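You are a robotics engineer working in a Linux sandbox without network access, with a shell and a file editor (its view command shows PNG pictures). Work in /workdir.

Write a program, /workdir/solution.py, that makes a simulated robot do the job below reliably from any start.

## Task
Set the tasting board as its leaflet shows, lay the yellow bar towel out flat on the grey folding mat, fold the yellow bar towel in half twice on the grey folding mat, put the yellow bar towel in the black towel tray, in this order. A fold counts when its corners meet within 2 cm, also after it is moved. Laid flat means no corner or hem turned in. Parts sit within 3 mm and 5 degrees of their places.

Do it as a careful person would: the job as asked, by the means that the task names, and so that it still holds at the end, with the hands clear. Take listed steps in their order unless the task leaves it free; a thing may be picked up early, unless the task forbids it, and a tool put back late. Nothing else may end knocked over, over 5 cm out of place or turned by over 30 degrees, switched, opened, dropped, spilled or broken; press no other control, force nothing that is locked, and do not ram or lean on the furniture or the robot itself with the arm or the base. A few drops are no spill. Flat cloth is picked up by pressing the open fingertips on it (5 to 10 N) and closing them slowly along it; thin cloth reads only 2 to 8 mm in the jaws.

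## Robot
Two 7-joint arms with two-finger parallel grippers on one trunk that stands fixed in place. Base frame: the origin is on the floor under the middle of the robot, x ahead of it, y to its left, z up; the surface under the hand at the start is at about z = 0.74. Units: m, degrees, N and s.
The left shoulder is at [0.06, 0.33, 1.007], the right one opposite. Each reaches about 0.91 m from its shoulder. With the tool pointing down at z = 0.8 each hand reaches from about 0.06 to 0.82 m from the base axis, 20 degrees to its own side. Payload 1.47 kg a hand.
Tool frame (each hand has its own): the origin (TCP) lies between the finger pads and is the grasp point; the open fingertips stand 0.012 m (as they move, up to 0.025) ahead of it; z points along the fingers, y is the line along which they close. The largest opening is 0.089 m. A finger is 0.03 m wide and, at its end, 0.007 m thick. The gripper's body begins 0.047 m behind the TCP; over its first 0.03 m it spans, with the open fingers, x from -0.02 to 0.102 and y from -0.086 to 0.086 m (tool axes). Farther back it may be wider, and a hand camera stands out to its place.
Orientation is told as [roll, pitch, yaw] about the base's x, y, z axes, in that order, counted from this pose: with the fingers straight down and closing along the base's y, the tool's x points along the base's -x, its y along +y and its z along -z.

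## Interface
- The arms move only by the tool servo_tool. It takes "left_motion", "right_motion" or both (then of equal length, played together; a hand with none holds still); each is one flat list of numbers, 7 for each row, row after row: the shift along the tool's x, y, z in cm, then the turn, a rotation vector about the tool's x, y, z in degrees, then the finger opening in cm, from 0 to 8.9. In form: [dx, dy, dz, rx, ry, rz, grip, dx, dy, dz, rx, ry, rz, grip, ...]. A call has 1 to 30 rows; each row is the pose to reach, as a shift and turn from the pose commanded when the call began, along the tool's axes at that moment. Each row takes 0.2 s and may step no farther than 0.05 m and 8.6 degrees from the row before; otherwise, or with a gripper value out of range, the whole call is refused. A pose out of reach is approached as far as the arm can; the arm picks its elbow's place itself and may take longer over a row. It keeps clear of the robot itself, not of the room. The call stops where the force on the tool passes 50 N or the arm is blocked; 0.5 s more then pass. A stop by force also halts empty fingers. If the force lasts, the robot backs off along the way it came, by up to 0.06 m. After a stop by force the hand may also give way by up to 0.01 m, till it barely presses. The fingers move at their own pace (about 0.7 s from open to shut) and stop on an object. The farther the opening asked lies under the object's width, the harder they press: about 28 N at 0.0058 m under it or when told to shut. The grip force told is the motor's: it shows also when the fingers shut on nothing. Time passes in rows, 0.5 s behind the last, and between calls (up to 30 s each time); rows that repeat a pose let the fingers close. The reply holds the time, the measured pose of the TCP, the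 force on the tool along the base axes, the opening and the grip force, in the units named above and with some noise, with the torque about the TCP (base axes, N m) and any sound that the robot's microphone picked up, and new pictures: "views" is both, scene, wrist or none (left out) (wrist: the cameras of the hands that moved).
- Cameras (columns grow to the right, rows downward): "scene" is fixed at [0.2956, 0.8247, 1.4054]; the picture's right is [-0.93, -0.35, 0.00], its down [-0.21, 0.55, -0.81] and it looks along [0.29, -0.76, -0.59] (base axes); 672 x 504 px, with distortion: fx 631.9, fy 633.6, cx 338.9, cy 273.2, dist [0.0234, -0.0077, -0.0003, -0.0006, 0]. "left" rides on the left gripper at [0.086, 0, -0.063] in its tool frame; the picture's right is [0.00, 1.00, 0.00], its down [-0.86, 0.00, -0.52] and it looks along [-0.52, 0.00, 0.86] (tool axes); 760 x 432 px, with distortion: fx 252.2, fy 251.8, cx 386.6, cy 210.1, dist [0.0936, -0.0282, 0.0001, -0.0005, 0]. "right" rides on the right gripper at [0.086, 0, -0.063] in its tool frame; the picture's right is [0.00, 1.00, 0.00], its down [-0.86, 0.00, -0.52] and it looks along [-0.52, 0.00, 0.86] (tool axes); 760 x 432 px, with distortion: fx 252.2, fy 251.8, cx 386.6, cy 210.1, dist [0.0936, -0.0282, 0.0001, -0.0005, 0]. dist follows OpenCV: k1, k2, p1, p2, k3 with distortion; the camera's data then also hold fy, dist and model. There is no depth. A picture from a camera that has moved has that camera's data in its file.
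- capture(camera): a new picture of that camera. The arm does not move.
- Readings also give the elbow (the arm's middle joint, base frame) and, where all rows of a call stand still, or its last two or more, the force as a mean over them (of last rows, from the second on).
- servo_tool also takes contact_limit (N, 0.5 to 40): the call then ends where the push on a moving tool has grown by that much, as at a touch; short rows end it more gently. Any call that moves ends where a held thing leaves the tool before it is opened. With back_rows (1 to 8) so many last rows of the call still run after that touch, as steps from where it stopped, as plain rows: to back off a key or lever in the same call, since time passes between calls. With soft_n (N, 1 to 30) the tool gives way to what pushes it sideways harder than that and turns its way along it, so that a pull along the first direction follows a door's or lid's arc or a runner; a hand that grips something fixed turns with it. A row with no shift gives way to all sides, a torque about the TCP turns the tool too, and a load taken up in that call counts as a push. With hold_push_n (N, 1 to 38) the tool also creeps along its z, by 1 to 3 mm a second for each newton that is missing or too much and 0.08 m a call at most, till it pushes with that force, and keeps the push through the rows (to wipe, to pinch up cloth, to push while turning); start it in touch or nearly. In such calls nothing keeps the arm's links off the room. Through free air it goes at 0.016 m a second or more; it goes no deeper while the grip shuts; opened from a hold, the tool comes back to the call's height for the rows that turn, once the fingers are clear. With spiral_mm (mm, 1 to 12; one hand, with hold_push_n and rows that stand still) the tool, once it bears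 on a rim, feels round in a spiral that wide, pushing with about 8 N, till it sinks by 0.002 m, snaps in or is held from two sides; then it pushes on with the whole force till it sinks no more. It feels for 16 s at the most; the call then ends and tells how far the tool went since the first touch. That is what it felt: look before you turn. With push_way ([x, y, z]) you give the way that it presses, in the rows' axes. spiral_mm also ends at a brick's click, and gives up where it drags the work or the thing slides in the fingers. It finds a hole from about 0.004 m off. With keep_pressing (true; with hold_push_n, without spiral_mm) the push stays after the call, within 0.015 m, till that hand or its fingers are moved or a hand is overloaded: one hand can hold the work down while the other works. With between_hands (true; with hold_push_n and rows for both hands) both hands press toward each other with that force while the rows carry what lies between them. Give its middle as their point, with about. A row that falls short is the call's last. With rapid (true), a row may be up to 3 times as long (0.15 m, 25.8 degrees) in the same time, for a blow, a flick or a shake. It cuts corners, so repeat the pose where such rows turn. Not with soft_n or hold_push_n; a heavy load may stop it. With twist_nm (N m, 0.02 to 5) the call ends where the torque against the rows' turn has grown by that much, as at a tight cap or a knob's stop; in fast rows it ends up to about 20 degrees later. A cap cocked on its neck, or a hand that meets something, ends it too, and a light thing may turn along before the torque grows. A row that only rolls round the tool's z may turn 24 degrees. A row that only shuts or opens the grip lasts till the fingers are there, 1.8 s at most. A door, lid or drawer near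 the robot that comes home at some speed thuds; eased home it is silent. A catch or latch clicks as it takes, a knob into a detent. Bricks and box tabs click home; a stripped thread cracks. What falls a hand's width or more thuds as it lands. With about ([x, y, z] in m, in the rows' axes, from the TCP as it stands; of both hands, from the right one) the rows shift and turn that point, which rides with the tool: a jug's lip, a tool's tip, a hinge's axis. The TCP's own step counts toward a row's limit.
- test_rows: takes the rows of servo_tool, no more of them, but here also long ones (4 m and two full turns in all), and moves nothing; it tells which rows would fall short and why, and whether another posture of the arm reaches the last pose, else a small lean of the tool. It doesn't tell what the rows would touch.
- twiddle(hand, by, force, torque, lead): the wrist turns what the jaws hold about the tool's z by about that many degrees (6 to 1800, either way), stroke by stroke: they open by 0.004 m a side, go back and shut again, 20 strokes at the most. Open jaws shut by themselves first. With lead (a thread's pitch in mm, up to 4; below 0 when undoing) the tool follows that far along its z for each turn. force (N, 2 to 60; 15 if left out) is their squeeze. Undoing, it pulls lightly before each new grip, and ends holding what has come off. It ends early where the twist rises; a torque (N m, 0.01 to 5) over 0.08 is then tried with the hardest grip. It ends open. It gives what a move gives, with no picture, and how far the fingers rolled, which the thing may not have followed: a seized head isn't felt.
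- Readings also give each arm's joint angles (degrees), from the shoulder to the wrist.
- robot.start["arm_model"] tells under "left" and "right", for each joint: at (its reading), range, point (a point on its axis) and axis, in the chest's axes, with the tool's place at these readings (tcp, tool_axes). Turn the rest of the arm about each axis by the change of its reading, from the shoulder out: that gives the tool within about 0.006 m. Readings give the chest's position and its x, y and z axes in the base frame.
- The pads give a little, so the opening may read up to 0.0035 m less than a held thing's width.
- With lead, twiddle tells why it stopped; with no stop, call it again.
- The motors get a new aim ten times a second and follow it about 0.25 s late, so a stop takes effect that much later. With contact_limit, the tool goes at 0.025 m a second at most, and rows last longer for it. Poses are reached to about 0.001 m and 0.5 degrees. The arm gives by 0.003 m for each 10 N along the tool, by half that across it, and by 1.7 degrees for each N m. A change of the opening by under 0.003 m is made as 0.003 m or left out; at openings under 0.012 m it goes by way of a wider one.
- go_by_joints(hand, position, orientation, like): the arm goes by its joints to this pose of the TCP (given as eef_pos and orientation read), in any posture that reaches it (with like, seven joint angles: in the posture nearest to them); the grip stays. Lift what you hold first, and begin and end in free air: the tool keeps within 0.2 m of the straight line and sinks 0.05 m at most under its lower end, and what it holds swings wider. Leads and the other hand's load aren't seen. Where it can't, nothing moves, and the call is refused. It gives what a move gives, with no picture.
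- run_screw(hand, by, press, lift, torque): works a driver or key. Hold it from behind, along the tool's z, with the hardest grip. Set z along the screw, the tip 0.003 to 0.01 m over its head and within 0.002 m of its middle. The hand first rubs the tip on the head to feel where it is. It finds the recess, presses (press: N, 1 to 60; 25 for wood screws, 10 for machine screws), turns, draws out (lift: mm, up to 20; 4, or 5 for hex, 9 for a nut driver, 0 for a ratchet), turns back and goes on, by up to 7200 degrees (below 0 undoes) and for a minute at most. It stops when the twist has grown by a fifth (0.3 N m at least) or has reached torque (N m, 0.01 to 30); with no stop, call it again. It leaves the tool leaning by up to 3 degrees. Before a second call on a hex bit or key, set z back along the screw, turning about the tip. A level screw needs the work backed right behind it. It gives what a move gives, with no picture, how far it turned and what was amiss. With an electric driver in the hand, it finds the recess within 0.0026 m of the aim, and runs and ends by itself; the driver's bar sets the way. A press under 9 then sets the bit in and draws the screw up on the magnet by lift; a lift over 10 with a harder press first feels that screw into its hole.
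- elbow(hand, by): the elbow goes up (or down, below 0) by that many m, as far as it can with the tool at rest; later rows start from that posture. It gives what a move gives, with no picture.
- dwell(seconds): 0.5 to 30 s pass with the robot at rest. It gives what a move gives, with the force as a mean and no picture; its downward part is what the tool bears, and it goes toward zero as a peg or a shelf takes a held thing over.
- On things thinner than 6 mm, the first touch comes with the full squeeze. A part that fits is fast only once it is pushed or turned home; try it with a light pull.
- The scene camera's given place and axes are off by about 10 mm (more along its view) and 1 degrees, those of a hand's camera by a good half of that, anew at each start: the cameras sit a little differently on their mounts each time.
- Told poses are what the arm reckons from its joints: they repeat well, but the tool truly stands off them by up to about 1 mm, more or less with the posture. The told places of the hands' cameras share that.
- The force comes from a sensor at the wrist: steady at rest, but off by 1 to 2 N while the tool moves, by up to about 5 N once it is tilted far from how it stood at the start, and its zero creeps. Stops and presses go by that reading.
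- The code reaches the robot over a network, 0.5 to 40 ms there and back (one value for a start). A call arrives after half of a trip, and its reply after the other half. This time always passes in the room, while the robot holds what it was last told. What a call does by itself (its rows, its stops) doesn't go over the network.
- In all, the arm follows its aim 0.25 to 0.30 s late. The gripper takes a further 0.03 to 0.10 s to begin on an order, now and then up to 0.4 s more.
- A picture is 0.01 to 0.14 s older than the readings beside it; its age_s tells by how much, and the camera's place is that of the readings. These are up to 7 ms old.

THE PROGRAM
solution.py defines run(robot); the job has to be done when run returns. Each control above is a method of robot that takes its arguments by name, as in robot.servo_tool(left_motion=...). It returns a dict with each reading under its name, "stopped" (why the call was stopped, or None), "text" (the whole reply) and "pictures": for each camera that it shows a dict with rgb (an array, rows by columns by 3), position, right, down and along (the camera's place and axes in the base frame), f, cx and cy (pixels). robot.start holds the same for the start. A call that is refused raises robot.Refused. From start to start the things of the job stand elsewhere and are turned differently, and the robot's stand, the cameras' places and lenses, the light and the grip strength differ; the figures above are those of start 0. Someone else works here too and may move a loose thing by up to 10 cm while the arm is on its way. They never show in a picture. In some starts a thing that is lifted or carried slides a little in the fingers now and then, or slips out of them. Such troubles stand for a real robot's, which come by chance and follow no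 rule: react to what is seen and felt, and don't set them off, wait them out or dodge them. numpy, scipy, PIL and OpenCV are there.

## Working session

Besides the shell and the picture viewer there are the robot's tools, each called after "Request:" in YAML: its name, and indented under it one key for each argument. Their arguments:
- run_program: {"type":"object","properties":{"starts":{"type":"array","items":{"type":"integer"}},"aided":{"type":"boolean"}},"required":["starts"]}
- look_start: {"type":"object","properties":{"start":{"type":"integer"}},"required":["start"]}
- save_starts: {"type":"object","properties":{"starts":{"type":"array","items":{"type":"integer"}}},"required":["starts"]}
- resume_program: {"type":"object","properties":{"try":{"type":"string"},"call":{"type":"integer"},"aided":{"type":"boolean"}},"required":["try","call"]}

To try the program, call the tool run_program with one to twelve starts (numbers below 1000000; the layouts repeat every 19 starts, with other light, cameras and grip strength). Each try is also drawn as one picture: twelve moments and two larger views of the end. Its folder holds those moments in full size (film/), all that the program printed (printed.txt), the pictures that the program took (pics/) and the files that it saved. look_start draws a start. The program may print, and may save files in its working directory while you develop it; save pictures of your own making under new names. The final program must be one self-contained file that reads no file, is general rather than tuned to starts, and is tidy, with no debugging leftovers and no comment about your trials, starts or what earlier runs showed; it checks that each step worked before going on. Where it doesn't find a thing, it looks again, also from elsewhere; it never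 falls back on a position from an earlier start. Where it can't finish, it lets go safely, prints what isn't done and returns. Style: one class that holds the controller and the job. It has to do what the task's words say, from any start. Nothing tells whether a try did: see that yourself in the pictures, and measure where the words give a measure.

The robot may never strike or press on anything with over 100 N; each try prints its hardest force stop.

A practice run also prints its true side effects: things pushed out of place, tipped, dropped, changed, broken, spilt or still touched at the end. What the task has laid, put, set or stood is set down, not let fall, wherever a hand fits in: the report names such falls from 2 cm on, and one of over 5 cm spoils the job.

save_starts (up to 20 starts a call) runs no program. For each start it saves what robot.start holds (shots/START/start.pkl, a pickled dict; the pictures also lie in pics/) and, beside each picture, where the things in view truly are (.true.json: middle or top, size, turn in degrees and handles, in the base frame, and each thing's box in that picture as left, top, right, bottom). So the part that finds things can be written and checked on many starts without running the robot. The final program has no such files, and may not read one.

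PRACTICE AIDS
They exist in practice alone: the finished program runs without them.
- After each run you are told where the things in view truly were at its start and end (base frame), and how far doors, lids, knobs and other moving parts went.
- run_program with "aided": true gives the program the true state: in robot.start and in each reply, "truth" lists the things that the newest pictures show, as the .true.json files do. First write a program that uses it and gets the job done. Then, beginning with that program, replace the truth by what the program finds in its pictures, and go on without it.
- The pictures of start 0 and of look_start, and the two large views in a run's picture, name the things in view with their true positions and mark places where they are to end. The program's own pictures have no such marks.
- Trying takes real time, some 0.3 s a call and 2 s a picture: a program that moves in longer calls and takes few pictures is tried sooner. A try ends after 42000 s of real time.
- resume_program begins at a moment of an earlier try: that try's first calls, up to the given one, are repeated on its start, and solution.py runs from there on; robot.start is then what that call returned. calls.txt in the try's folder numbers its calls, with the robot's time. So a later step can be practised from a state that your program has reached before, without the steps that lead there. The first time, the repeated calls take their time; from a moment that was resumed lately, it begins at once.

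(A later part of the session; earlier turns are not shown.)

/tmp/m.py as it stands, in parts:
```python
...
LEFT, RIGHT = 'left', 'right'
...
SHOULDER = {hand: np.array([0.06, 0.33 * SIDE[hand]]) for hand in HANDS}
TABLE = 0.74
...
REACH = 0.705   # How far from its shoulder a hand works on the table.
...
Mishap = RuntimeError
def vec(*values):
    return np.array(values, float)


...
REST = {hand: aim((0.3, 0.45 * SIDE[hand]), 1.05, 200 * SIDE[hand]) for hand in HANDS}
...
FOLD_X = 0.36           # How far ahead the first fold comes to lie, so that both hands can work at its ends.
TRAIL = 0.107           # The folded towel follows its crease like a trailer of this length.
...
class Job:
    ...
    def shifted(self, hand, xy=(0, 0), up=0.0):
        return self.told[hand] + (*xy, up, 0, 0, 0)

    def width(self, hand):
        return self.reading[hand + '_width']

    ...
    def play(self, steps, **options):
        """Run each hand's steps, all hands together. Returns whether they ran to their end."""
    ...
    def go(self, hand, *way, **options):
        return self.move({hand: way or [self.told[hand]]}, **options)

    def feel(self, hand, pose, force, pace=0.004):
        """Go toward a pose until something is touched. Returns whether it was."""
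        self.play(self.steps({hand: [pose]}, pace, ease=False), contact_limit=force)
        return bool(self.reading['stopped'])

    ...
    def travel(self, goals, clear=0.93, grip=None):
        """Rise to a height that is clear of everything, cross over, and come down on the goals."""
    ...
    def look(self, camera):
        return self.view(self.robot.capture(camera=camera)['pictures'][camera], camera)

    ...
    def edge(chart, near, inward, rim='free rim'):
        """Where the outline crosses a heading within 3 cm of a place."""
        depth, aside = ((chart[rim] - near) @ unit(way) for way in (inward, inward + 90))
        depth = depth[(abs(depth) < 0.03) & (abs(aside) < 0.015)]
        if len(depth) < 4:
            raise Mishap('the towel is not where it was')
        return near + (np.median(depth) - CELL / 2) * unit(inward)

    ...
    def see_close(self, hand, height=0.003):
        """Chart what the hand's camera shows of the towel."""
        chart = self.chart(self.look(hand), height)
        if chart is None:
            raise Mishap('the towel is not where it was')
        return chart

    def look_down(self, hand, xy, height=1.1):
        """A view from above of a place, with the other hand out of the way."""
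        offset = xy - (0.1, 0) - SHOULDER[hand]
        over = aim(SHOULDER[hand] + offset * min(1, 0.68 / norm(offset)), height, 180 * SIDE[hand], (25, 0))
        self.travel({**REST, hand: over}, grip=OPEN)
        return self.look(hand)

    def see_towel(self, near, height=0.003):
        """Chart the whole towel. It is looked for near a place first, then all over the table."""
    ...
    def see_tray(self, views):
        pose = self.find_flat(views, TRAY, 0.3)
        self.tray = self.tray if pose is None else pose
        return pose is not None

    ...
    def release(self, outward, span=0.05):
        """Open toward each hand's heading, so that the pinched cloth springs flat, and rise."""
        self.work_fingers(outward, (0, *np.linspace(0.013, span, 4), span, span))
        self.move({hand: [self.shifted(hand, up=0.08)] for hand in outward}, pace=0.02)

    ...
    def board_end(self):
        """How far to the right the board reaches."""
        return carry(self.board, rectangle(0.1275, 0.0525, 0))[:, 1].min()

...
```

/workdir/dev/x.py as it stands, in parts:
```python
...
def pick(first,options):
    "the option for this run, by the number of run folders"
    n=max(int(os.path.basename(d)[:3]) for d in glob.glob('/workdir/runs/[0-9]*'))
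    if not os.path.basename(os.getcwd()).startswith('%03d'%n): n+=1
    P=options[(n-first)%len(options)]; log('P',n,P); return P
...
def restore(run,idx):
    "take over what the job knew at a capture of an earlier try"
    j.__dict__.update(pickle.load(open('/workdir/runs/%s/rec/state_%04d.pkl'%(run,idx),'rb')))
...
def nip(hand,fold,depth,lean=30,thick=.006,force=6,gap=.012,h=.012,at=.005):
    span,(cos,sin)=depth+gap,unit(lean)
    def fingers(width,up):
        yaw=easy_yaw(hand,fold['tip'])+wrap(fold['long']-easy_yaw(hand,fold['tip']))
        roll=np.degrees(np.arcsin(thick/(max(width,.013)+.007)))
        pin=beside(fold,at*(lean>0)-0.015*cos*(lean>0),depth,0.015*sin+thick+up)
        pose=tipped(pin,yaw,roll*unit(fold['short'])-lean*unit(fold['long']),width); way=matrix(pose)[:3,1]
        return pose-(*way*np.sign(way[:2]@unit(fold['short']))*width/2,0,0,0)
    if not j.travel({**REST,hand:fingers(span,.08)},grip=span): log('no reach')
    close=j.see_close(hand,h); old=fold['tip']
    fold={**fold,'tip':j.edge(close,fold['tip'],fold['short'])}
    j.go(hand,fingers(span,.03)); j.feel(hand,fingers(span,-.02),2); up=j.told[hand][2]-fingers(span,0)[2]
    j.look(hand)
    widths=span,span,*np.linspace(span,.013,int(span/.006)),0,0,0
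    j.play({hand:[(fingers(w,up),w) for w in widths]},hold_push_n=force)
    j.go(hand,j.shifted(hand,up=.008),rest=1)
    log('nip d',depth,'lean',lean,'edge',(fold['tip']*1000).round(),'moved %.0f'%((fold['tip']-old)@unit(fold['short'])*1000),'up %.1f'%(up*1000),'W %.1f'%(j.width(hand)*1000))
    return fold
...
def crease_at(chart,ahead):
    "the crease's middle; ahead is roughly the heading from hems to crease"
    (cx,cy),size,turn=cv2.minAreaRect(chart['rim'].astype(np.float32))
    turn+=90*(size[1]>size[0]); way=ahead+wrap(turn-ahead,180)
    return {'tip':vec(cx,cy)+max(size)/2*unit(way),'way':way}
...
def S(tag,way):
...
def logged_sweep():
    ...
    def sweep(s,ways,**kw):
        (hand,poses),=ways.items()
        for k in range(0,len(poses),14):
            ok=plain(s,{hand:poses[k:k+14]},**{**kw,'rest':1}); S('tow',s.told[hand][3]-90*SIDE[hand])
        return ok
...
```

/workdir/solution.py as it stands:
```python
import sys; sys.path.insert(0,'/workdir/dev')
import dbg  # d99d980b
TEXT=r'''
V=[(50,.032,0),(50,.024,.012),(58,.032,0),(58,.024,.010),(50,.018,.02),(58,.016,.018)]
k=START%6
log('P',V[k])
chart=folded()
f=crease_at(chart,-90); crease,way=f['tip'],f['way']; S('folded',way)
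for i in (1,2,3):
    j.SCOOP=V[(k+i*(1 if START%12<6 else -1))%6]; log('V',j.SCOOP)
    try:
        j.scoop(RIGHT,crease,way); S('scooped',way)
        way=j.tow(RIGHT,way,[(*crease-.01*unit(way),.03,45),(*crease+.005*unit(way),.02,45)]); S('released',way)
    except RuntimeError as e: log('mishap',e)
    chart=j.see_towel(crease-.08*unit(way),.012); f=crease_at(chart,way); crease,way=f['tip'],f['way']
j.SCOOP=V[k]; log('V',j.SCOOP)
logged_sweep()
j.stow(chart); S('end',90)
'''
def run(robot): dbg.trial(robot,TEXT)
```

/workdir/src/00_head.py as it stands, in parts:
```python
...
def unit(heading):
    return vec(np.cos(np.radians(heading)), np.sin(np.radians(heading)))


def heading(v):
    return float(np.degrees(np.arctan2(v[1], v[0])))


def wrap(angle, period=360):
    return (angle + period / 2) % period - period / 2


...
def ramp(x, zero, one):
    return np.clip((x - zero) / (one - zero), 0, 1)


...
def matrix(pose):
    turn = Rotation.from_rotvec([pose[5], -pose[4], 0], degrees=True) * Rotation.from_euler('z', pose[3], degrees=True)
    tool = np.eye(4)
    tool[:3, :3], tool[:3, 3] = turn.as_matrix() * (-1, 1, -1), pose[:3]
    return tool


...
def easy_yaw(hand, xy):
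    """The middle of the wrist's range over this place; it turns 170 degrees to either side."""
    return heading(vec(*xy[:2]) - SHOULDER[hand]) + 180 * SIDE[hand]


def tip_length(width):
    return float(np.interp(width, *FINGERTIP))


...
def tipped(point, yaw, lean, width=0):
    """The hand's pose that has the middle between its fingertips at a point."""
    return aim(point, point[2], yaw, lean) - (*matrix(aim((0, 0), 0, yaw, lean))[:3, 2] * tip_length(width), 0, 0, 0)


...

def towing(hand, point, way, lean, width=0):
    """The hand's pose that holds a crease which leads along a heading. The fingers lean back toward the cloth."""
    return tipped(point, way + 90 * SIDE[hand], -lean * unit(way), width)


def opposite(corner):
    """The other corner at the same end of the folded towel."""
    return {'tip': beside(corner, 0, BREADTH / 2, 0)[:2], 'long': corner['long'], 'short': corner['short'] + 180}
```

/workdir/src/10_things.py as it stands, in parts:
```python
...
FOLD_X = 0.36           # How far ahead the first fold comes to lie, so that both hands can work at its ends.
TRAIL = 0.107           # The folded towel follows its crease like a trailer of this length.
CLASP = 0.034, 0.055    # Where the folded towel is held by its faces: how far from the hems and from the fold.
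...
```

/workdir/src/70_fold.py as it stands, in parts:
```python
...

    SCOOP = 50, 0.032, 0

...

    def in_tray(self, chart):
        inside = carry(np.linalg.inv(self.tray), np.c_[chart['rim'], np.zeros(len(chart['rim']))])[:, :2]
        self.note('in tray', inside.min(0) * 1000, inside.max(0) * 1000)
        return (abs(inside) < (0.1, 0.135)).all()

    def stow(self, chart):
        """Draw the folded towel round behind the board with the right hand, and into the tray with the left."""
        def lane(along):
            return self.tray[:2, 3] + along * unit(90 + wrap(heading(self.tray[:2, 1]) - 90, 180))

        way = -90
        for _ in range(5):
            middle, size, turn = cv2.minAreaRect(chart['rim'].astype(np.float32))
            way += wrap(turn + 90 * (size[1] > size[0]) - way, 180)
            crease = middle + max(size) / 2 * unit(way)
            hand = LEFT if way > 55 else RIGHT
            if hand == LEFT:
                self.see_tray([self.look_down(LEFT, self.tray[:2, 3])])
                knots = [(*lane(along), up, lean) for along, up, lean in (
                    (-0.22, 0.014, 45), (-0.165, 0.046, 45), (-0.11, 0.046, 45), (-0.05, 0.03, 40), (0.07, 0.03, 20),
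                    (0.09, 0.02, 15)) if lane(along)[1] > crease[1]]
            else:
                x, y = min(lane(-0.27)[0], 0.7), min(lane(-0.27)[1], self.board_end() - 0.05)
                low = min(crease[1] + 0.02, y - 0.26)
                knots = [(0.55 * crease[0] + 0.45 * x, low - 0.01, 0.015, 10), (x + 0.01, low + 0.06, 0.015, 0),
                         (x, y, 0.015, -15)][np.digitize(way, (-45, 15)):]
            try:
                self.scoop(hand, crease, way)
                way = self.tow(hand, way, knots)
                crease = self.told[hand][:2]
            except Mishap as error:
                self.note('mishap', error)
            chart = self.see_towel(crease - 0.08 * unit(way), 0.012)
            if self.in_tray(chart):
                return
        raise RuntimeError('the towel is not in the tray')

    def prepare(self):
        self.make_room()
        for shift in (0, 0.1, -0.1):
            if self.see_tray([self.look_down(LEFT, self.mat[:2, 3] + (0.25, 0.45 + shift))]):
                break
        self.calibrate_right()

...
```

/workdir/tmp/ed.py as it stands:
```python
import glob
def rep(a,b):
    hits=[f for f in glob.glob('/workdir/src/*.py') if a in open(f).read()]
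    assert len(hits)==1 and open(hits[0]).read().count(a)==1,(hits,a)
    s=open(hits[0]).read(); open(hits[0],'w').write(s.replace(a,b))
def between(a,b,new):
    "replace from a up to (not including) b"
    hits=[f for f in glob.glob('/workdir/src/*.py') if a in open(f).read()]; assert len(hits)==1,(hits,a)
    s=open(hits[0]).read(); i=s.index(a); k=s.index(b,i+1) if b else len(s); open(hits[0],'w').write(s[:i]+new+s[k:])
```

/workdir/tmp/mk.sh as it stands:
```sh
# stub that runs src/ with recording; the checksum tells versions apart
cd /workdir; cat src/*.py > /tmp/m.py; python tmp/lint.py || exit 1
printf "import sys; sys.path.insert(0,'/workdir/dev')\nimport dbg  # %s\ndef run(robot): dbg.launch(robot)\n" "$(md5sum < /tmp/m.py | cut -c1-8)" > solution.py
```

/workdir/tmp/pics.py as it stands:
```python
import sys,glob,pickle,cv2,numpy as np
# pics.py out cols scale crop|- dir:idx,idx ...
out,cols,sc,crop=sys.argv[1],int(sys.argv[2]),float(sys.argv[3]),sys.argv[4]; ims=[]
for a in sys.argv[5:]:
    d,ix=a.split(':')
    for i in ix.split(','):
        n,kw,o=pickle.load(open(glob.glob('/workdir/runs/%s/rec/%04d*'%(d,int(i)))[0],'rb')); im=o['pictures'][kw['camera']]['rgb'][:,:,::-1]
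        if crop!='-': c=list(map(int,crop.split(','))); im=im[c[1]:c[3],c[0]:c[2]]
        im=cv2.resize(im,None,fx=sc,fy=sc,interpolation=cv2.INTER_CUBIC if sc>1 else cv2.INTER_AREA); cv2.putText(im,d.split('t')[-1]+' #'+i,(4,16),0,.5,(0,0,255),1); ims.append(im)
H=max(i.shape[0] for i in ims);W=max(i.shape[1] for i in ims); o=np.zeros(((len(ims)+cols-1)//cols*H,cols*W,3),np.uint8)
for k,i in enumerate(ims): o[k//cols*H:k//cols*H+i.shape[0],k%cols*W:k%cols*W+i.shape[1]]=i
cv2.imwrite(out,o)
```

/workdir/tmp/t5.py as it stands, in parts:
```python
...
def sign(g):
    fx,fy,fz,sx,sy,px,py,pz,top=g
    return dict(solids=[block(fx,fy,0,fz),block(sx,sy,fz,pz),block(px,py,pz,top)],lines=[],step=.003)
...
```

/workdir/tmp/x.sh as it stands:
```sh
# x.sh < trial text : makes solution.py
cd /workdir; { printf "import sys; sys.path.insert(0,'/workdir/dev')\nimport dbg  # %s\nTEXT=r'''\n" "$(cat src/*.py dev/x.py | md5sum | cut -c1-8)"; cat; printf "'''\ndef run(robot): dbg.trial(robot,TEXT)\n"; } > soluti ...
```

```bash
cd /workdir && cat runs/098_start386/log.txt | grep -v ' look ' | cut -c1-150 | head; for n in 107 108 109; do d=$(ls -d runs/${n}_* | head -1); echo "--- $d"; grep -v ' look ' $d/log.txt | sed 's/ F \[.*//' | cut -c1-130 | head -9; done; python tmp/pics.py tmp/a.png 2 1 100,0,660,432 111_start402:143,146 111_start403:149,200
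```

```text
P 98 pleat
{'tip': array([ 0.444, -0.32 ]), 'way': -85.96229076385498}
pleat d 0.02 lean 16.732 edge [ 444. -317.] -86 moved -3 up 9.4 W 1.9
#9 nipped [ 480 -122  741] [[9,-1,3],[0,2,0],[-6,-2,2],[-3,0,0]] max 15 w 1.9 44.8
#12 towed 62 [ 598 -128  741] [[-6,9,5],[-2,-2,0],[6,-4,2],[2,-4,0]] max 17 w 1.9 44.8
#14 towed 87 [654  15 741] [[-16,22,0],[1,-8,1],[9,-6,3],[5,-8,1]] max 37 w 1.9 44.8
#16 towed 88 [670  94 741] [[-15,9,25],[1,-3,0],[9,-4,2],[5,-1,1]] max 35 w 1.9 44.8
#18 towed 89 [677 145 746] [[-14,14,1],[1,-8,0],[8,-3,3],[5,-5,1]] max 27 w 1.9 44.8
#21 free [677 142 746] [[-14,14,1],[1,-7,0],[8,-2,2],[5,-4,0]] max 27 w 40.0 44.8
--- runs/107_start386
P 107 (55, 0.035)
#1 start [ 494 -114  742] al [-4 -2  3  2] lat [ 3  2 -4  0] max 10 w 88.8
scoop 55 0.035 edge [ 435. -315.] up 1.1 W 4.4
#11 nipped [496 -95 743] al [-3 -1  3  2] lat [ 2  1 -4  0] max 9 w 34.8
#13 moved 4.4 [ 488 -130  744] al [ 1 -2  2  0] lat [ 3  1 -4  0] max 7 w 34.8
#15 moved 4.4 [ 486 -163  744] al [ 1 -2  1  0] lat [ 3  2 -4  0] max 7 w 34.8
#17 moved 4.4 [ 485 -184  744] al [ 1 -1  1 -1] lat [ 3  2 -4  0] max 7 w 34.8
#19 moved 4.4 [ 485 -182  743] al [ 1 -1  1 -1] lat [ 3  2 -4  0] max 7 w 34.8
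#22 free [ 485 -182  744] al [ 1 -1  1 -1] lat [ 3  2 -4  0] max 7 w 34.8
--- runs/108_start386
P 108 (55, 0.035)
scoop 55 0.035 edge [ 430. -315.] up 1.2 W 4.4
#10 nipped [497 -99 743] al [-3 -2  3  2] lat [ 2  2 -4  0] max 9 w 34.8
#12 hang [ 462 -114  790] [[23,1,27],[13,-8,22],[-22,4,0],[-16,1,7]] max 52 w 34.8 4.1
#16 down [ 466 -113  744] al [  7  18 -15 -10] lat [ 28  10 -21 -17] max 54 w 34.8
#19 free [ 466 -113  744] al [  7  18 -15 -10] lat [ 28  10 -21 -17] max 54 w 34.8
scoop 55 0.035 edge [ 430. -317.] up 0.5 W 5.2
#31 nipped [467 -86 744] al [  9  19 -17 -11] lat [ 28   9 -20 -16] max 54 w 34.8
#33 hang [ 448 -122  780] [[16,16,25],[10,-10,31],[-17,0,0],[-8,-5,7]] max 44 w 34.8 4.4
--- runs/109_start386
P 109 (45, 0.03)
scoop 45 0.03 edge [ 430. -315.] up -1.2 W 4.8
#10 nipped [ 497 -103  744] al [ 1 -2  1 -1] lat [ 4  1 -5 -1] max 9 w 34.8
#12 hang [ 486 -117  804] [[11,8,21],[3,-2,18],[-13,-3,0],[-2,-4,5]] max 33 w 34.8 4.4
#16 down [ 487 -126  743] al [ 0  3 -8  5] lat [  8   7 -13  -2] max 23 w 34.8
#19 free [ 487 -126  743] al [ 0  3 -8  5] lat [  8   7 -13  -2] max 23 w 34.8
scoop 45 0.03 edge [ 435. -311.] up -1.1 W 5.2
#31 nipped [ 487 -115  744] al [  4   4 -11   3] lat [  8   6 -12  -3] max 24 w 34.8
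#33 hang [ 485 -118  819] [[10,8,26],[6,-6,25],[-12,-2,0],[-3,-2,6]] max 35 w 34.8 4.8Traceback (most recent call last):
  File "/workdir/tmp/pics.py", line 7, in <module>
    n,kw,o=pickle.load(open(glob.glob('/workdir/runs/%s/rec/%04d*'%(d,int(i)))[0],'rb')); im=o['pictures'][kw['camera']]['rgb'][:,:,::-1]
                                                                                                           ~~^^^^^^^^^^
KeyError: 'camera'
```

View /workdir/tmp/a.png

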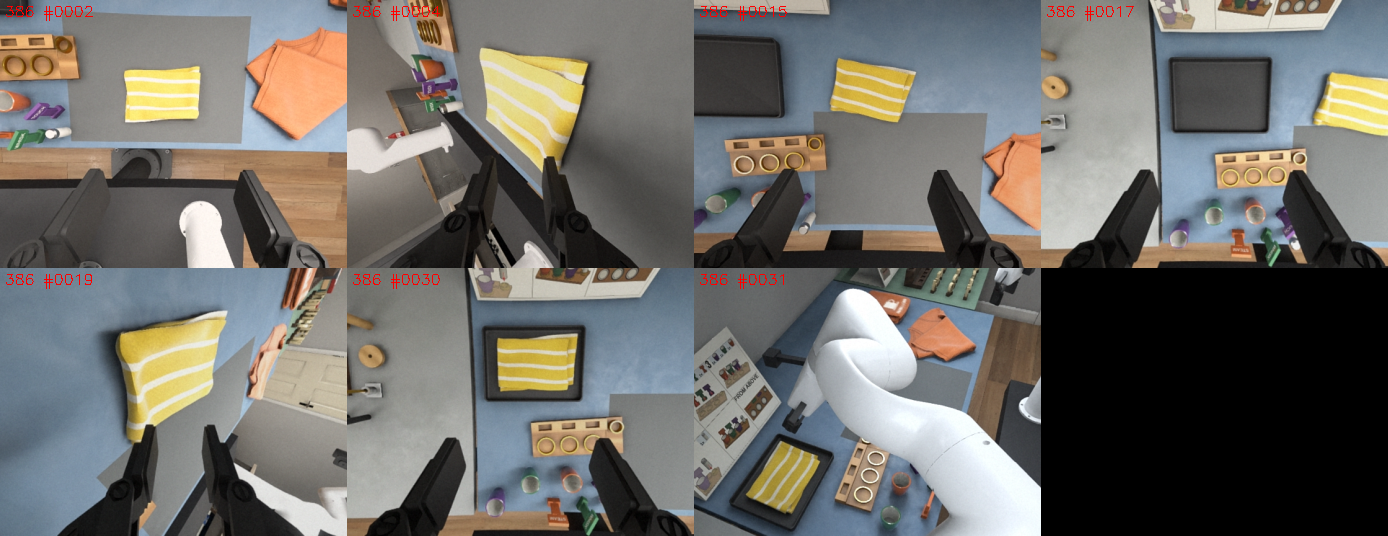

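```bash
cd /workdir && grep -h "look right" runs/111_start403/log.txt | tail -9 | cut -c1-8 | tr '\n' ' '; python tmp/pics.py tmp/a.png 3 .9 130,0,630,432 111_start402:143,146,188 111_start403:152,180,194
```

```text
#164 loo #166 loo #178 loo #180 loo #192 loo #194 loo #221 loo #234 loo #247 loo 
```

View /workdir/tmp/a.png

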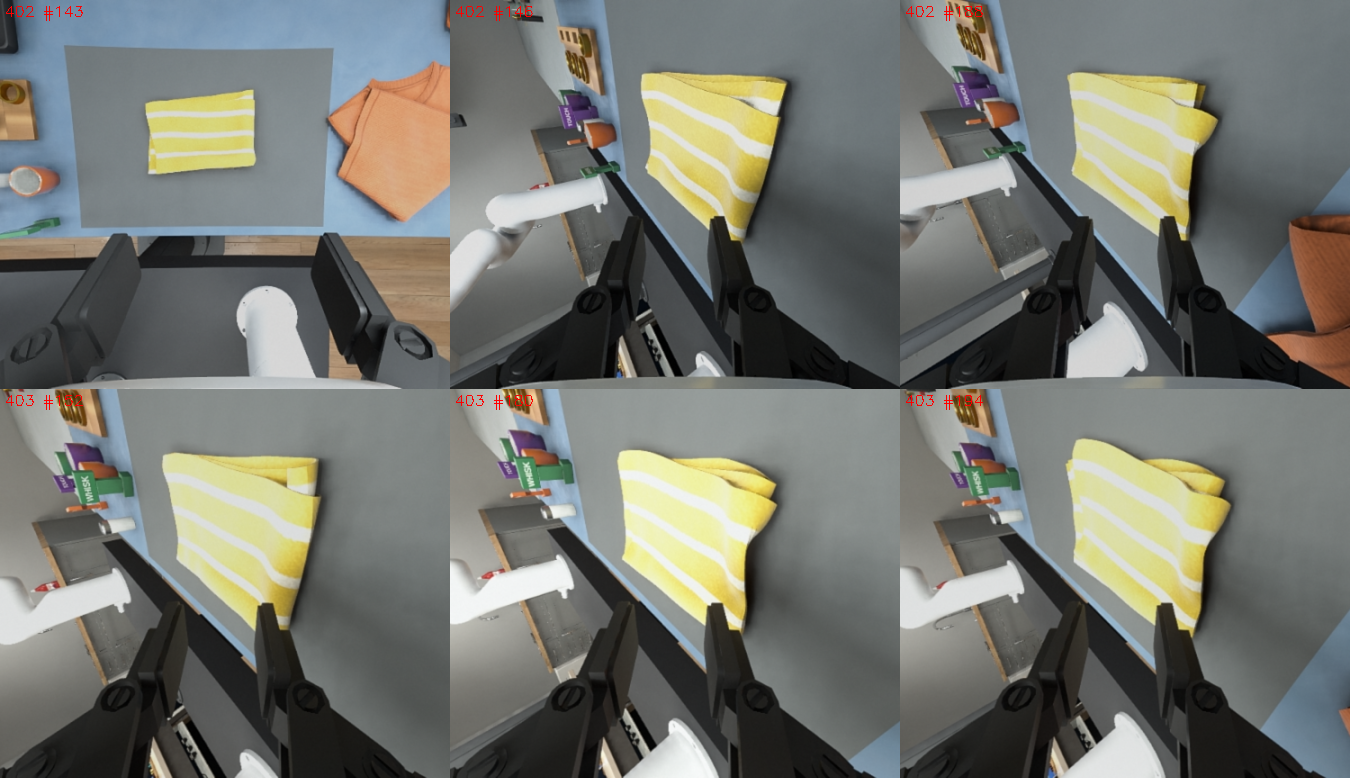

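```bash
cd /workdir && cat >> dev/x.py <<'E'
def hems(chart,ahead=90):
    return crease_at(chart,ahead)
def nip3(hand,fold,depth=.024,thick=.006,force=6,gap=.010,h=.008,aside=0):
    "upright pin and sweep; aside: to the left of the middle"
    span=depth+gap; yaw=easy_yaw(hand,fold['tip'])+wrap(fold['way']+90-easy_yaw(hand,fold['tip'])); back=-unit(fold['way'])
    fold={**fold,'tip':fold['tip']+aside*unit(fold['way']+90)}
    def fingers(width,up):
        roll=np.degrees(np.arcsin(thick/(max(width,.013)+.007)))
        pin=vec(*fold['tip']+depth*back,TABLE+thick+up)
        pose=tipped(pin,yaw,roll*back,width); way=matrix(pose)[:3,1]
        return pose-(*way*np.sign(way[:2]@back)*width/2,0,0,0)
    if not j.travel({**REST,hand:fingers(span,.08)},grip=span): log('no reach')
    close=j.see_close(hand,h); old=fold['tip']
    fold={**fold,'tip':j.edge(close,fold['tip'],fold['way']+180)}
    j.go(hand,fingers(span,.025)); j.feel(hand,fingers(span,-.02),2); up=j.told[hand][2]-fingers(span,0)[2]
    widths=span,span,*np.linspace(span,.013,int(span/.006)),0,0,0
    j.play({hand:[(fingers(w,up),w) for w in widths]},hold_push_n=force)
    j.go(hand,j.shifted(hand,up=.008),rest=1); j.look(hand)
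    log('#%d nip d'%(j.robot.n-1),depth,'thick',thick,'edge',(fold['tip']*1000).round(),round(fold['way']),'up %.1f'%(up*1000),'W %.1f'%(j.width(hand)*1000))
    return fold['way']
E
sh tmp/x.sh <<'E'
restore('091_start386',163)
P=pick(112,[[(.026,.005),(.026,.008),(.034,.006)],[(.02,.006),(.04,.006),(.03,.003)]])
S('start',90)
for depth,thick in P:
    chart=j.see_towel(vec(FOLD_X+.07,j.mat[1,3]-.05),.01)
    f=hems(chart)
    way=nip3(LEFT,f,depth,thick); S('nipped',way)
    j.go(LEFT,j.shifted(LEFT,.0*unit(way),.035),j.shifted(LEFT,.02*unit(way),.035),pace=.01,rest=1); S('raised',way); j.look(LEFT)
    j.go(LEFT,j.shifted(LEFT,.03*unit(way),-.035),pace=.01,rest=1)
    j.release({LEFT:way}); S('free',way)
j.see_towel(vec(FOLD_X+.07,j.mat[1,3]),.01)
E
```

```text
(no output)
```

Request:
resume_program:
  try: "091_start386"
  call: 163
  aided: true

```text
start 386: the program ran to its end; ended at 443 s after 54 calls; force stops 0; side effects: none; picture: runs/112_start386/film.png
truly, at the start (base frame, m): tasting board middle [0.515, 0.138, 0.752], turned -86.0 degrees; orange tasting cup middle [0.405, 0.16, 0.766], turned 90.0 degrees; orange name sign middle [0.317, 0.201, 0.78], turned 88.0 degrees; green tasting cup middle [0.399, 0.271, 0.766], turned 36.0 degrees; green name sign middle [0.315, 0.119, 0.78], turned -28.0 degrees; purple tasting cup middle [0.337, 0.366, 0.766], turned 32.0 degrees; purple name sign middle [0.382, 0.072, 0.78], turned 135.0 degrees; cocoa shaker middle [0.328, 0.055, 0.769], turned 174.0 degrees; yellow bar towel middle [0.711, -0.095, 0.744], its own corners [[0.67, 0.093, 0.741], [0.736, -0.049, 0.743], [0.727, -0.177, 0.743], [0.666, 0.026, 0.742]], 44% lying open; grey folding mat top [0.47, -0.2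, 0.74], turned 90.0 degrees; black towel tray inside top [0.72, 0.255, 0.744], turned 90.0 degrees; black towel tray middle [0.72, 0.255, 0.752], turned -90.0 degrees
truly, at the end (base frame, m): tasting board middle [0.515, 0.138, 0.752], turned -86.0 degrees; orange tasting cup middle [0.405, 0.16, 0.766], turned 90.0 degrees; orange name sign middle [0.317, 0.201, 0.78], turned 88.0 degrees; green tasting cup middle [0.399, 0.271, 0.766], turned 36.0 degrees; green name sign middle [0.315, 0.119, 0.78], turned -28.0 degrees; purple tasting cup middle [0.337, 0.366, 0.766], turned 32.0 degrees; purple name sign middle [0.377, 0.079, 0.78], turned 142.0 degrees; cocoa shaker middle [0.328, 0.055, 0.769], turned 174.0 degrees; yellow bar towel middle [0.42, -0.111, 0.745], its own corners [[0.486, -0.01, 0.743], [0.483, -0.012, 0.741], [0.478, -0.016, 0.742], [0.484, -0.022, 0.742]], 26% lying open; grey folding mat top [0.47, -0.2, 0.74], turned 90.0 degrees; black towel tray inside top [0.72, 0.255, 0.744], turned 90.0 degrees
```

Request:
resume_program:
  try: "091_start386"
  call: 163
  aided: true

```text
start 386: the program ran to its end; ended at 443 s after 54 calls; force stops 0; side effects: none; picture: runs/113_start386/film.png
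truly, at the start (base frame, m): tasting board middle [0.515, 0.138, 0.752], turned -86.0 degrees; orange tasting cup middle [0.405, 0.16, 0.766], turned 90.0 degrees; orange name sign middle [0.317, 0.201, 0.78], turned 88.0 degrees; green tasting cup middle [0.399, 0.271, 0.766], turned 36.0 degrees; green name sign middle [0.315, 0.119, 0.78], turned -28.0 degrees; purple tasting cup middle [0.337, 0.366, 0.766], turned 32.0 degrees; purple name sign middle [0.382, 0.072, 0.78], turned 135.0 degrees; cocoa shaker middle [0.328, 0.055, 0.769], turned 174.0 degrees; yellow bar towel middle [0.711, -0.095, 0.744], its own corners [[0.67, 0.093, 0.741], [0.736, -0.049, 0.743], [0.727, -0.177, 0.743], [0.666, 0.026, 0.742]], 44% lying open; grey folding mat top [0.47, -0.2, 0.74], turned 90.0 degrees; black towel tray inside top [0.72, 0.255, 0.744], turned 90.0 degrees; black towel tray middle [0.72, 0.255, 0.752], turned -90.0 degrees
truly, at the end (base frame, m): tasting board middle [0.515, 0.138, 0.752], turned -86.0 degrees; orange tasting cup middle [0.405, 0.16, 0.766], turned 90.0 degrees; orange name sign middle [0.317, 0.201, 0.78], turned 88.0 degrees; green tasting cup middle [0.399, 0.271, 0.766], turned 36.0 degrees; green name sign middle [0.315, 0.119, 0.78], turned -28.0 degrees; purple tasting cup middle [0.337, 0.366, 0.766], turned 32.0 degrees; purple name sign middle [0.382, 0.072, 0.78], turned 135.0 degrees; cocoa shaker middle [0.328, 0.055, 0.769], turned 174.0 degrees; yellow bar towel middle [0.431, -0.135, 0.748], its own corners [[0.481, 0.001, 0.741], [0.507, -0.047, 0.741], [0.484, -0.052, 0.742], [0.486, -0.057, 0.741]], 27% lying open; grey folding mat top [0.47, -0.2, 0.74], turned 90.0 degrees; black towel tray inside top [0.72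, 0.255, 0.744], turned 90.0 degrees
```

```bash
cd /workdir; for d in runs/11[23]_*; do echo "--- $d"; grep -v ' look ' $d/log.txt | sed 's/ F \[.*//' | cut -c1-150; done
```

```text
--- runs/112_start386
P 112 [(0.026, 0.005), (0.026, 0.008), (0.034, 0.006)]
#1 S start [ 494 -114  742] al [ 4  2 -3 -2] lat [-3 -2  4  0] z [5 1 3 1] max 10 w 88.8 88.8
#10 nip d 0.026 thick 0.005 edge [ 429. -111.] 94 up -0.2 W 3.7
#11 S nipped [ 489 -120  750] al [ 4  1 -3 -2] lat [-5  0  3  2] z [17  8  8  7] max 13 w 3.7 35.9
#13 S raised [ 490 -102  783] al [ 2  5 -3 -4] lat [-6  2  4  0] z [53 42 41 37] max 17 w 3.7 35.9
#18 S free [490 -72 742] al [ 4  2 -2 -3] lat [-4 -1  4  1] z [2 1 3 1] max 9 w 50.0 35.9
#27 nip d 0.026 thick 0.008 edge [426. -75.] 94 up -0.5 W 3.7
#28 S nipped [485 -87 748] al [ 3  2 -2 -3] lat [-4  1  3  1] z [12  7  8  6] max 9 w 3.7 35.5
#30 S raised [485 -66 774] al [ 3  4 -1 -6] lat [-5  3  4 -2] z [43 36 36 21] max 24 w 3.7 35.5
#35 S free [487 -41 742] al [ 4  3 -1 -6] lat [-4 -1  5  0] z [2 1 2 2] max 11 w 49.6 35.5
#44 nip d 0.034 thick 0.006 edge [423. -41.] 92 up -0.2 W 3.7
#45 S nipped [479 -61 743] al [ 3  2 -1 -5] lat [-4  2  4 -3] z [8 1 2 1] max 10 w 3.7 44.4
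#47 S raised [480 -40 775] al [ 2  5 -2 -5] lat [-4  4  3 -3] z [46 39 36 19] max 27 w 3.7 44.4
#52 S free [483 -15 742] al [ 5  3 -1 -7] lat [-3  0  5 -1] z [3 1 2 2] max 12 w 49.6 44.4
--- runs/113_start386
P 113 [(0.02, 0.006), (0.04, 0.006), (0.03, 0.003)]
#1 S start [ 494 -114  742] al [ 4  2 -3 -2] lat [-3 -2  4  0] z [5 1 3 1] max 10 w 88.8 88.8
#10 nip d 0.02 thick 0.006 edge [ 429. -111.] 94 up -0.2 W 4.4
#11 S nipped [ 493 -121  746] al [ 4  2 -3 -2] lat [-3 -2  4  1] z [8 5 7 5] max 9 w 4.4 29.6
#13 S raised [ 491 -101  778] al [ 3  3 -3 -4] lat [-3 -1  3  1] z [47 38 38 28] max 20 w 3.3 29.6
#18 S free [491 -72 742] al [ 5  1 -3 -3] lat [-3 -2  4  1] z [4 1 3 1] max 10 w 49.6 29.6
#27 nip d 0.04 thick 0.006 edge [425. -73.] 95 up -0.4 W 3.7
#28 S nipped [ 488 -100  748] al [ 4  2 -3 -2] lat [-2 -1  3  0] z [13  6  7  5] max 10 w 3.7 49.6
#30 S raised [487 -81 777] al [ 4  5 -3 -6] lat [-3  0  3 -1] z [45 39 39 25] max 22 w 3.7 49.6
#35 S free [487 -52 742] al [ 6  2 -3 -5] lat [-2 -2  4  0] z [3 1 3 2] max 11 w 50.0 49.6
#44 nip d 0.03 thick 0.003 edge [423. -53.] 93 up 0.7 W 10.4
#45 S nipped [476 -58 741] al [ 7  1  0 -8] lat [-2  1  4 -3] z [1 1 2 1] max 15 w 10.4 40.0
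#47 S raised [483 -48 751] al [ 16  -1  -4 -11] lat [  8 -10   2  -1] z [33  1  5  4] max 40 w 10.4 40.0
#52 S free [490 -39 741] al [ 40  -9 -13 -18] lat [  7 -17   6   4] z [1 1 2 1] max 58 w 49.6 40.0
```

```bash
cd /workdir/tmp && python - <<'E'
from ed import *
between("def towing(hand, point, way, lean, width=0):","def opposite(corner):",'''def stretching(hand, xy):
    """The lean that lets a hand reach a place on the table."""
    out = vec(*xy[:2]) - SHOULDER[hand]
    return unit(heading(out)) * np.interp(norm(out), (0.68, REACH, 0.785, 0.83, 0.865), (0, 3, 20, 32, 44))


''')
between("    SCOOP = 50","    def in_tray(self, chart):",'''    def take_hems(self, hem, way, thick):
        """Pin the folded towel with one left fingertip, and sweep its four hems up to it with the other.

        The hand is rolled so that the sweeping fingertip is on the table when the other is that much over it.
        """
        def fingers(width, up):
            roll = np.degrees(np.arcsin(thick / (max(width, 0.013) + 0.007)))
            ahead, down = width / 2 * unit(roll)
            point = vec(*hem + (ahead - NIP) * unit(way), TABLE + thick + up - down)
            return tipped(point, way + 90, stretching(LEFT, hem) - roll * unit(way), width)

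        span = NIP + 0.01
        if not self.travel({**REST, LEFT: fingers(span, 0.08)}, grip=span):
            raise Mishap('a hand does not reach the towel')
        hem = self.edge(self.see_close(LEFT, 0.008), hem, way + 180)
        self.go(LEFT, fingers(span, 0.025))
        self.feel(LEFT, fingers(span, -0.02), 2)
        up = self.told[LEFT][2] - fingers(span, 0)[2]
        widths = span, span, *np.linspace(span, 0.013, 6), 0, 0, 0
        self.play({LEFT: [(fingers(width, up), width) for width in widths]}, hold_push_n=6)
        self.go(LEFT, self.shifted(LEFT, up=0.004), rest=1)
        self.note('hems', hem * 1000, way, thick, up * 1000, self.width(LEFT) * 1000)
        if not 0.003 < self.width(LEFT) < 0.007:
            self.play({LEFT: [(fingers(width, up + 0.003), width) for width in widths[:-8:-1]]})
            self.go(LEFT, self.shifted(LEFT, up=0.06), pace=0.02)
            raise Mishap('not all layers of the towel are caught')

    def tow(self, way, knots):
        """Draw the folded towel by its hems through (x, y, height) knots, and let go. Returns its heading then.

        It stays flat, since its halves would slide apart if they hung. The hand turns as the towel trails it.
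        """
        tool, lean = matrix(self.told[LEFT]), self.told[LEFT][4:]
        knots = np.array([tool[:3, 3] + tool[:3, 2] * tip_length(0) - (0, 0, TABLE), *knots])
        marks = np.r_[0, np.cumsum(norm(np.diff(knots, axis=0), axis=1))]
        tail, poses = knots[0, :2] - TRAIL * unit(way), []
        for mark in np.linspace(0, marks[-1], int(marks[-1] / 0.005) + 2)[1:]:
            *xy, up = (np.interp(mark, marks, values) for values in knots.T)
            way += wrap(heading(xy - tail) - way)
            tail = xy - TRAIL * unit(way)
            poses.append(tipped(vec(*xy, TABLE + up), way + 90, stretching(LEFT, xy) + lean * ramp(mark, 0.05, 0)))
        self.sweep({LEFT: poses}, pace=0.012, rest=2)
        self.note('towed', way, self.width(LEFT) * 1000)
        self.release({LEFT: way}, 0.032)
        return way

''')
between("    def stow(self, chart):","    def prepare(self):",'''    def stow(self, chart):
        """Draw the folded towel round behind the board and over the rim into the tray."""
        def lane(along):
            return self.tray[:2, 3] + along * unit(90 + wrap(heading(self.tray[:2, 1]) - 90, 180))

        way = 90
        for thick in (0.007, 0.006, 0.008, 0.007, 0.0055):
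            middle, size, turn = cv2.minAreaRect(chart['rim'].astype(np.float32))
            way += wrap(turn + 90 * (size[1] > size[0]) - way, 180)
            hem = middle + max(size) / 2 * unit(way) + self.ASIDE * unit(way - 90)
            self.see_tray([self.look_down(LEFT, self.tray[:2, 3])])
            knots = [(*lane(along), up) for along, up in (
                (-0.23, 0.03), (-0.17, 0.06), (-0.1, 0.06), (-0.02, 0.03), (0.07, 0.02), (0.083, 0.016))
                     if lane(along)[1] > hem[1] + 0.02]
            if hem[0] < lane(-0.23)[0] - 0.08:
                knots.insert(0, (lane(-0.23)[0] - 0.07, min(hem[1] + 0.02, self.board_end() - 0.11), 0.02))
            try:
                self.take_hems(hem, way, thick)
                way = self.tow(way, knots)
                hem = self.told[LEFT][:2]
            except Mishap as error:
                self.note('mishap', error)
            chart = self.see_towel(hem - 0.08 * unit(way), 0.012)
            if self.in_tray(chart):
                return
        raise RuntimeError('the towel is not in the tray')

    ASIDE = 0.0

''')
rep("TRAIL = 0.107           # The folded towel follows its crease like a trailer of this length.","TRAIL = 0.107           # The folded towel follows the hand like a trailer of this length.\nNIP = 0.026             # How far inside its hems the folded towel is pinned.")
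E
cd /workdir; sh tmp/mk.sh; sed -i "s/S('tow',s.told\[hand\]\[3\]-90\*SIDE\[hand\])/S('tow',s.told[hand][3]-90)/" dev/x.py
sh tmp/x.sh <<'E'
restore('091_start386',163)
j.ASIDE=pick(114,[0,.015])
S('start',90)
chart=j.see_towel(vec(FOLD_X+.07,j.mat[1,3]-.05),.01)
logged_sweep()
j.stow(chart); S('end',90)
E
```

```text
(no output)
```

Request:
resume_program:
  try: "091_start386"
  call: 163
  aided: true

```text
start 386: the program ran to its end; ended at 412 s after 36 calls; force stops 0; side effects: none; picture: runs/114_start386/film.png
truly, at the start (base frame, m): tasting board middle [0.515, 0.138, 0.752], turned -86.0 degrees; orange tasting cup middle [0.405, 0.16, 0.766], turned 90.0 degrees; orange name sign middle [0.317, 0.201, 0.78], turned 88.0 degrees; green tasting cup middle [0.399, 0.271, 0.766], turned 36.0 degrees; green name sign middle [0.315, 0.119, 0.78], turned -28.0 degrees; purple tasting cup middle [0.337, 0.366, 0.766], turned 32.0 degrees; purple name sign middle [0.382, 0.072, 0.78], turned 135.0 degrees; cocoa shaker middle [0.328, 0.055, 0.769], turned 174.0 degrees; yellow bar towel middle [0.711, -0.095, 0.744], its own corners [[0.67, 0.093, 0.741], [0.736, -0.049, 0.743], [0.727, -0.177, 0.743], [0.666, 0.026, 0.742]], 44% lying open; grey folding mat top [0.47, -0.2, 0.74], turned 90.0 degrees; black towel tray inside top [0.72, 0.255, 0.744], turned 90.0 degrees; black towel tray middle [0.72, 0.255, 0.752], turned -90.0 degrees
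truly, at the end (base frame, m): tasting board middle [0.515, 0.138, 0.752], turned -86.0 degrees; orange tasting cup middle [0.405, 0.16, 0.766], turned 90.0 degrees; orange name sign middle [0.317, 0.201, 0.78], turned 88.0 degrees; green tasting cup middle [0.399, 0.271, 0.766], turned 36.0 degrees; green name sign middle [0.315, 0.119, 0.78], turned -28.0 degrees; purple tasting cup middle [0.337, 0.366, 0.766], turned 32.0 degrees; purple name sign middle [0.382, 0.072, 0.78], turned 135.0 degrees; cocoa shaker middle [0.328, 0.055, 0.769], turned 174.0 degrees; yellow bar towel middle [0.717, 0.254, 0.749], its own corners [[0.789, 0.351, 0.748], [0.784, 0.351, 0.745], [0.78, 0.346, 0.745], [0.784, 0.339, 0.745]], 26% lying open; grey folding mat top [0.47, -0.2, 0.74], turned 90.0 degrees; black towel tray inside top [0.72, 0.255, 0.744], turned 90.0 degrees; black towel tray middle [0.72, 0.255, 0.752], turned -90.0 degrees; orange t-shirt middle [0.46, -0.605, 0.749], its own corners (two of the hem, then the upper outer ends) [[0.488, -0.589, 0.748], [0.566, -0.511, 0.755], [0.54, -0.829, 0.741], [0.561, -0.538, 0.748]], the middle of its top edge [0.584, -0.574, 0.742], 46% lying open
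```

```bash
cd /workdir; for d in runs/114_*; do echo "--- $d"; grep -v ' look ' $d/log.txt | sed 's/ F \[.*tray/ tray/' | cut -c1-150; done
```

```text
--- runs/114_start386
P 114 0
#1 S start [ 494 -114  742] al [ 4  2 -3 -2] lat [-3 -2  4  0] z [5 1 3 1] max 10 w 88.8 88.8 tray [0, 0]
  t379 hems [ 429.239 -111.051] 94.038 0.007 -0.457 5.9
#13 S tow [ 551 -140  751] al [-1  0  0  1] lat [-5 -1  3  3] z [26  9  5  3] max 24 w 3.3 35.9 tray [0.72, 0.255]
#15 S tow [ 612 -152  750] al [-1  1  0  0] lat [-4 -1  2  3] z [25  6  5  4] max 22 w 3.3 35.9 tray [0.72, 0.255]
#17 S tow [ 671 -153  758] al [ 0  3 -1 -2] lat [-3  0  2  1] z [31 18 14 11] max 20 w 3.3 35.9 tray [0.72, 0.255]
#19 S tow [722 -97 764] al [ 0  3  0 -3] lat [-2  0  2  0] z [35 24 21 16] max 19 w 3.3 35.9 tray [0.72, 0.255]
#21 S tow [764 -26 767] al [-1  3 -2  0] lat [-3  1  3  0] z [38 29 26 13] max 25 w 3.3 35.9 tray [0.72, 0.255]
#23 S tow [780  49 787] al [-7  5  1  0] lat [-5  2  3 -1] z [63 49 45 32] max 32 w 3.3 35.9 tray [0.72, 0.255]
#25 S tow [782 129 794] al [-6  6  2 -2] lat [-6  2  4  0] z [68 55 50 42] max 26 w 3.3 35.9 tray [0.72, 0.255]
#27 S tow [782 205 774] al [-1  5  1 -5] lat [-5  3  3 -1] z [47 34 31 23] max 24 w 3.3 35.9 tray [0.72, 0.255]
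#29 S tow [781 280 758] al [-1  5  1 -5] lat [-5  4  3 -2] z [32 16 15 10] max 22 w 3.3 35.9 tray [0.72, 0.255]
#31 S tow [782 345 753] al [ 1  5  1 -6] lat [-4  4  3 -2] z [28 10  8  7] max 22 w 3.3 35.9 tray [0.72, 0.255]
  t405 towed 87.637 3.3
  t412 in tray [ -79.653 -111.44 ] [ 72.261 104.502]
#36 S end [784 347 746] al [ 4  4 -1 -8] lat [-5  0  4  0] z [8 5 5 5] max 13 w 88.8 88.8 tray [0.72, 0.255]
```

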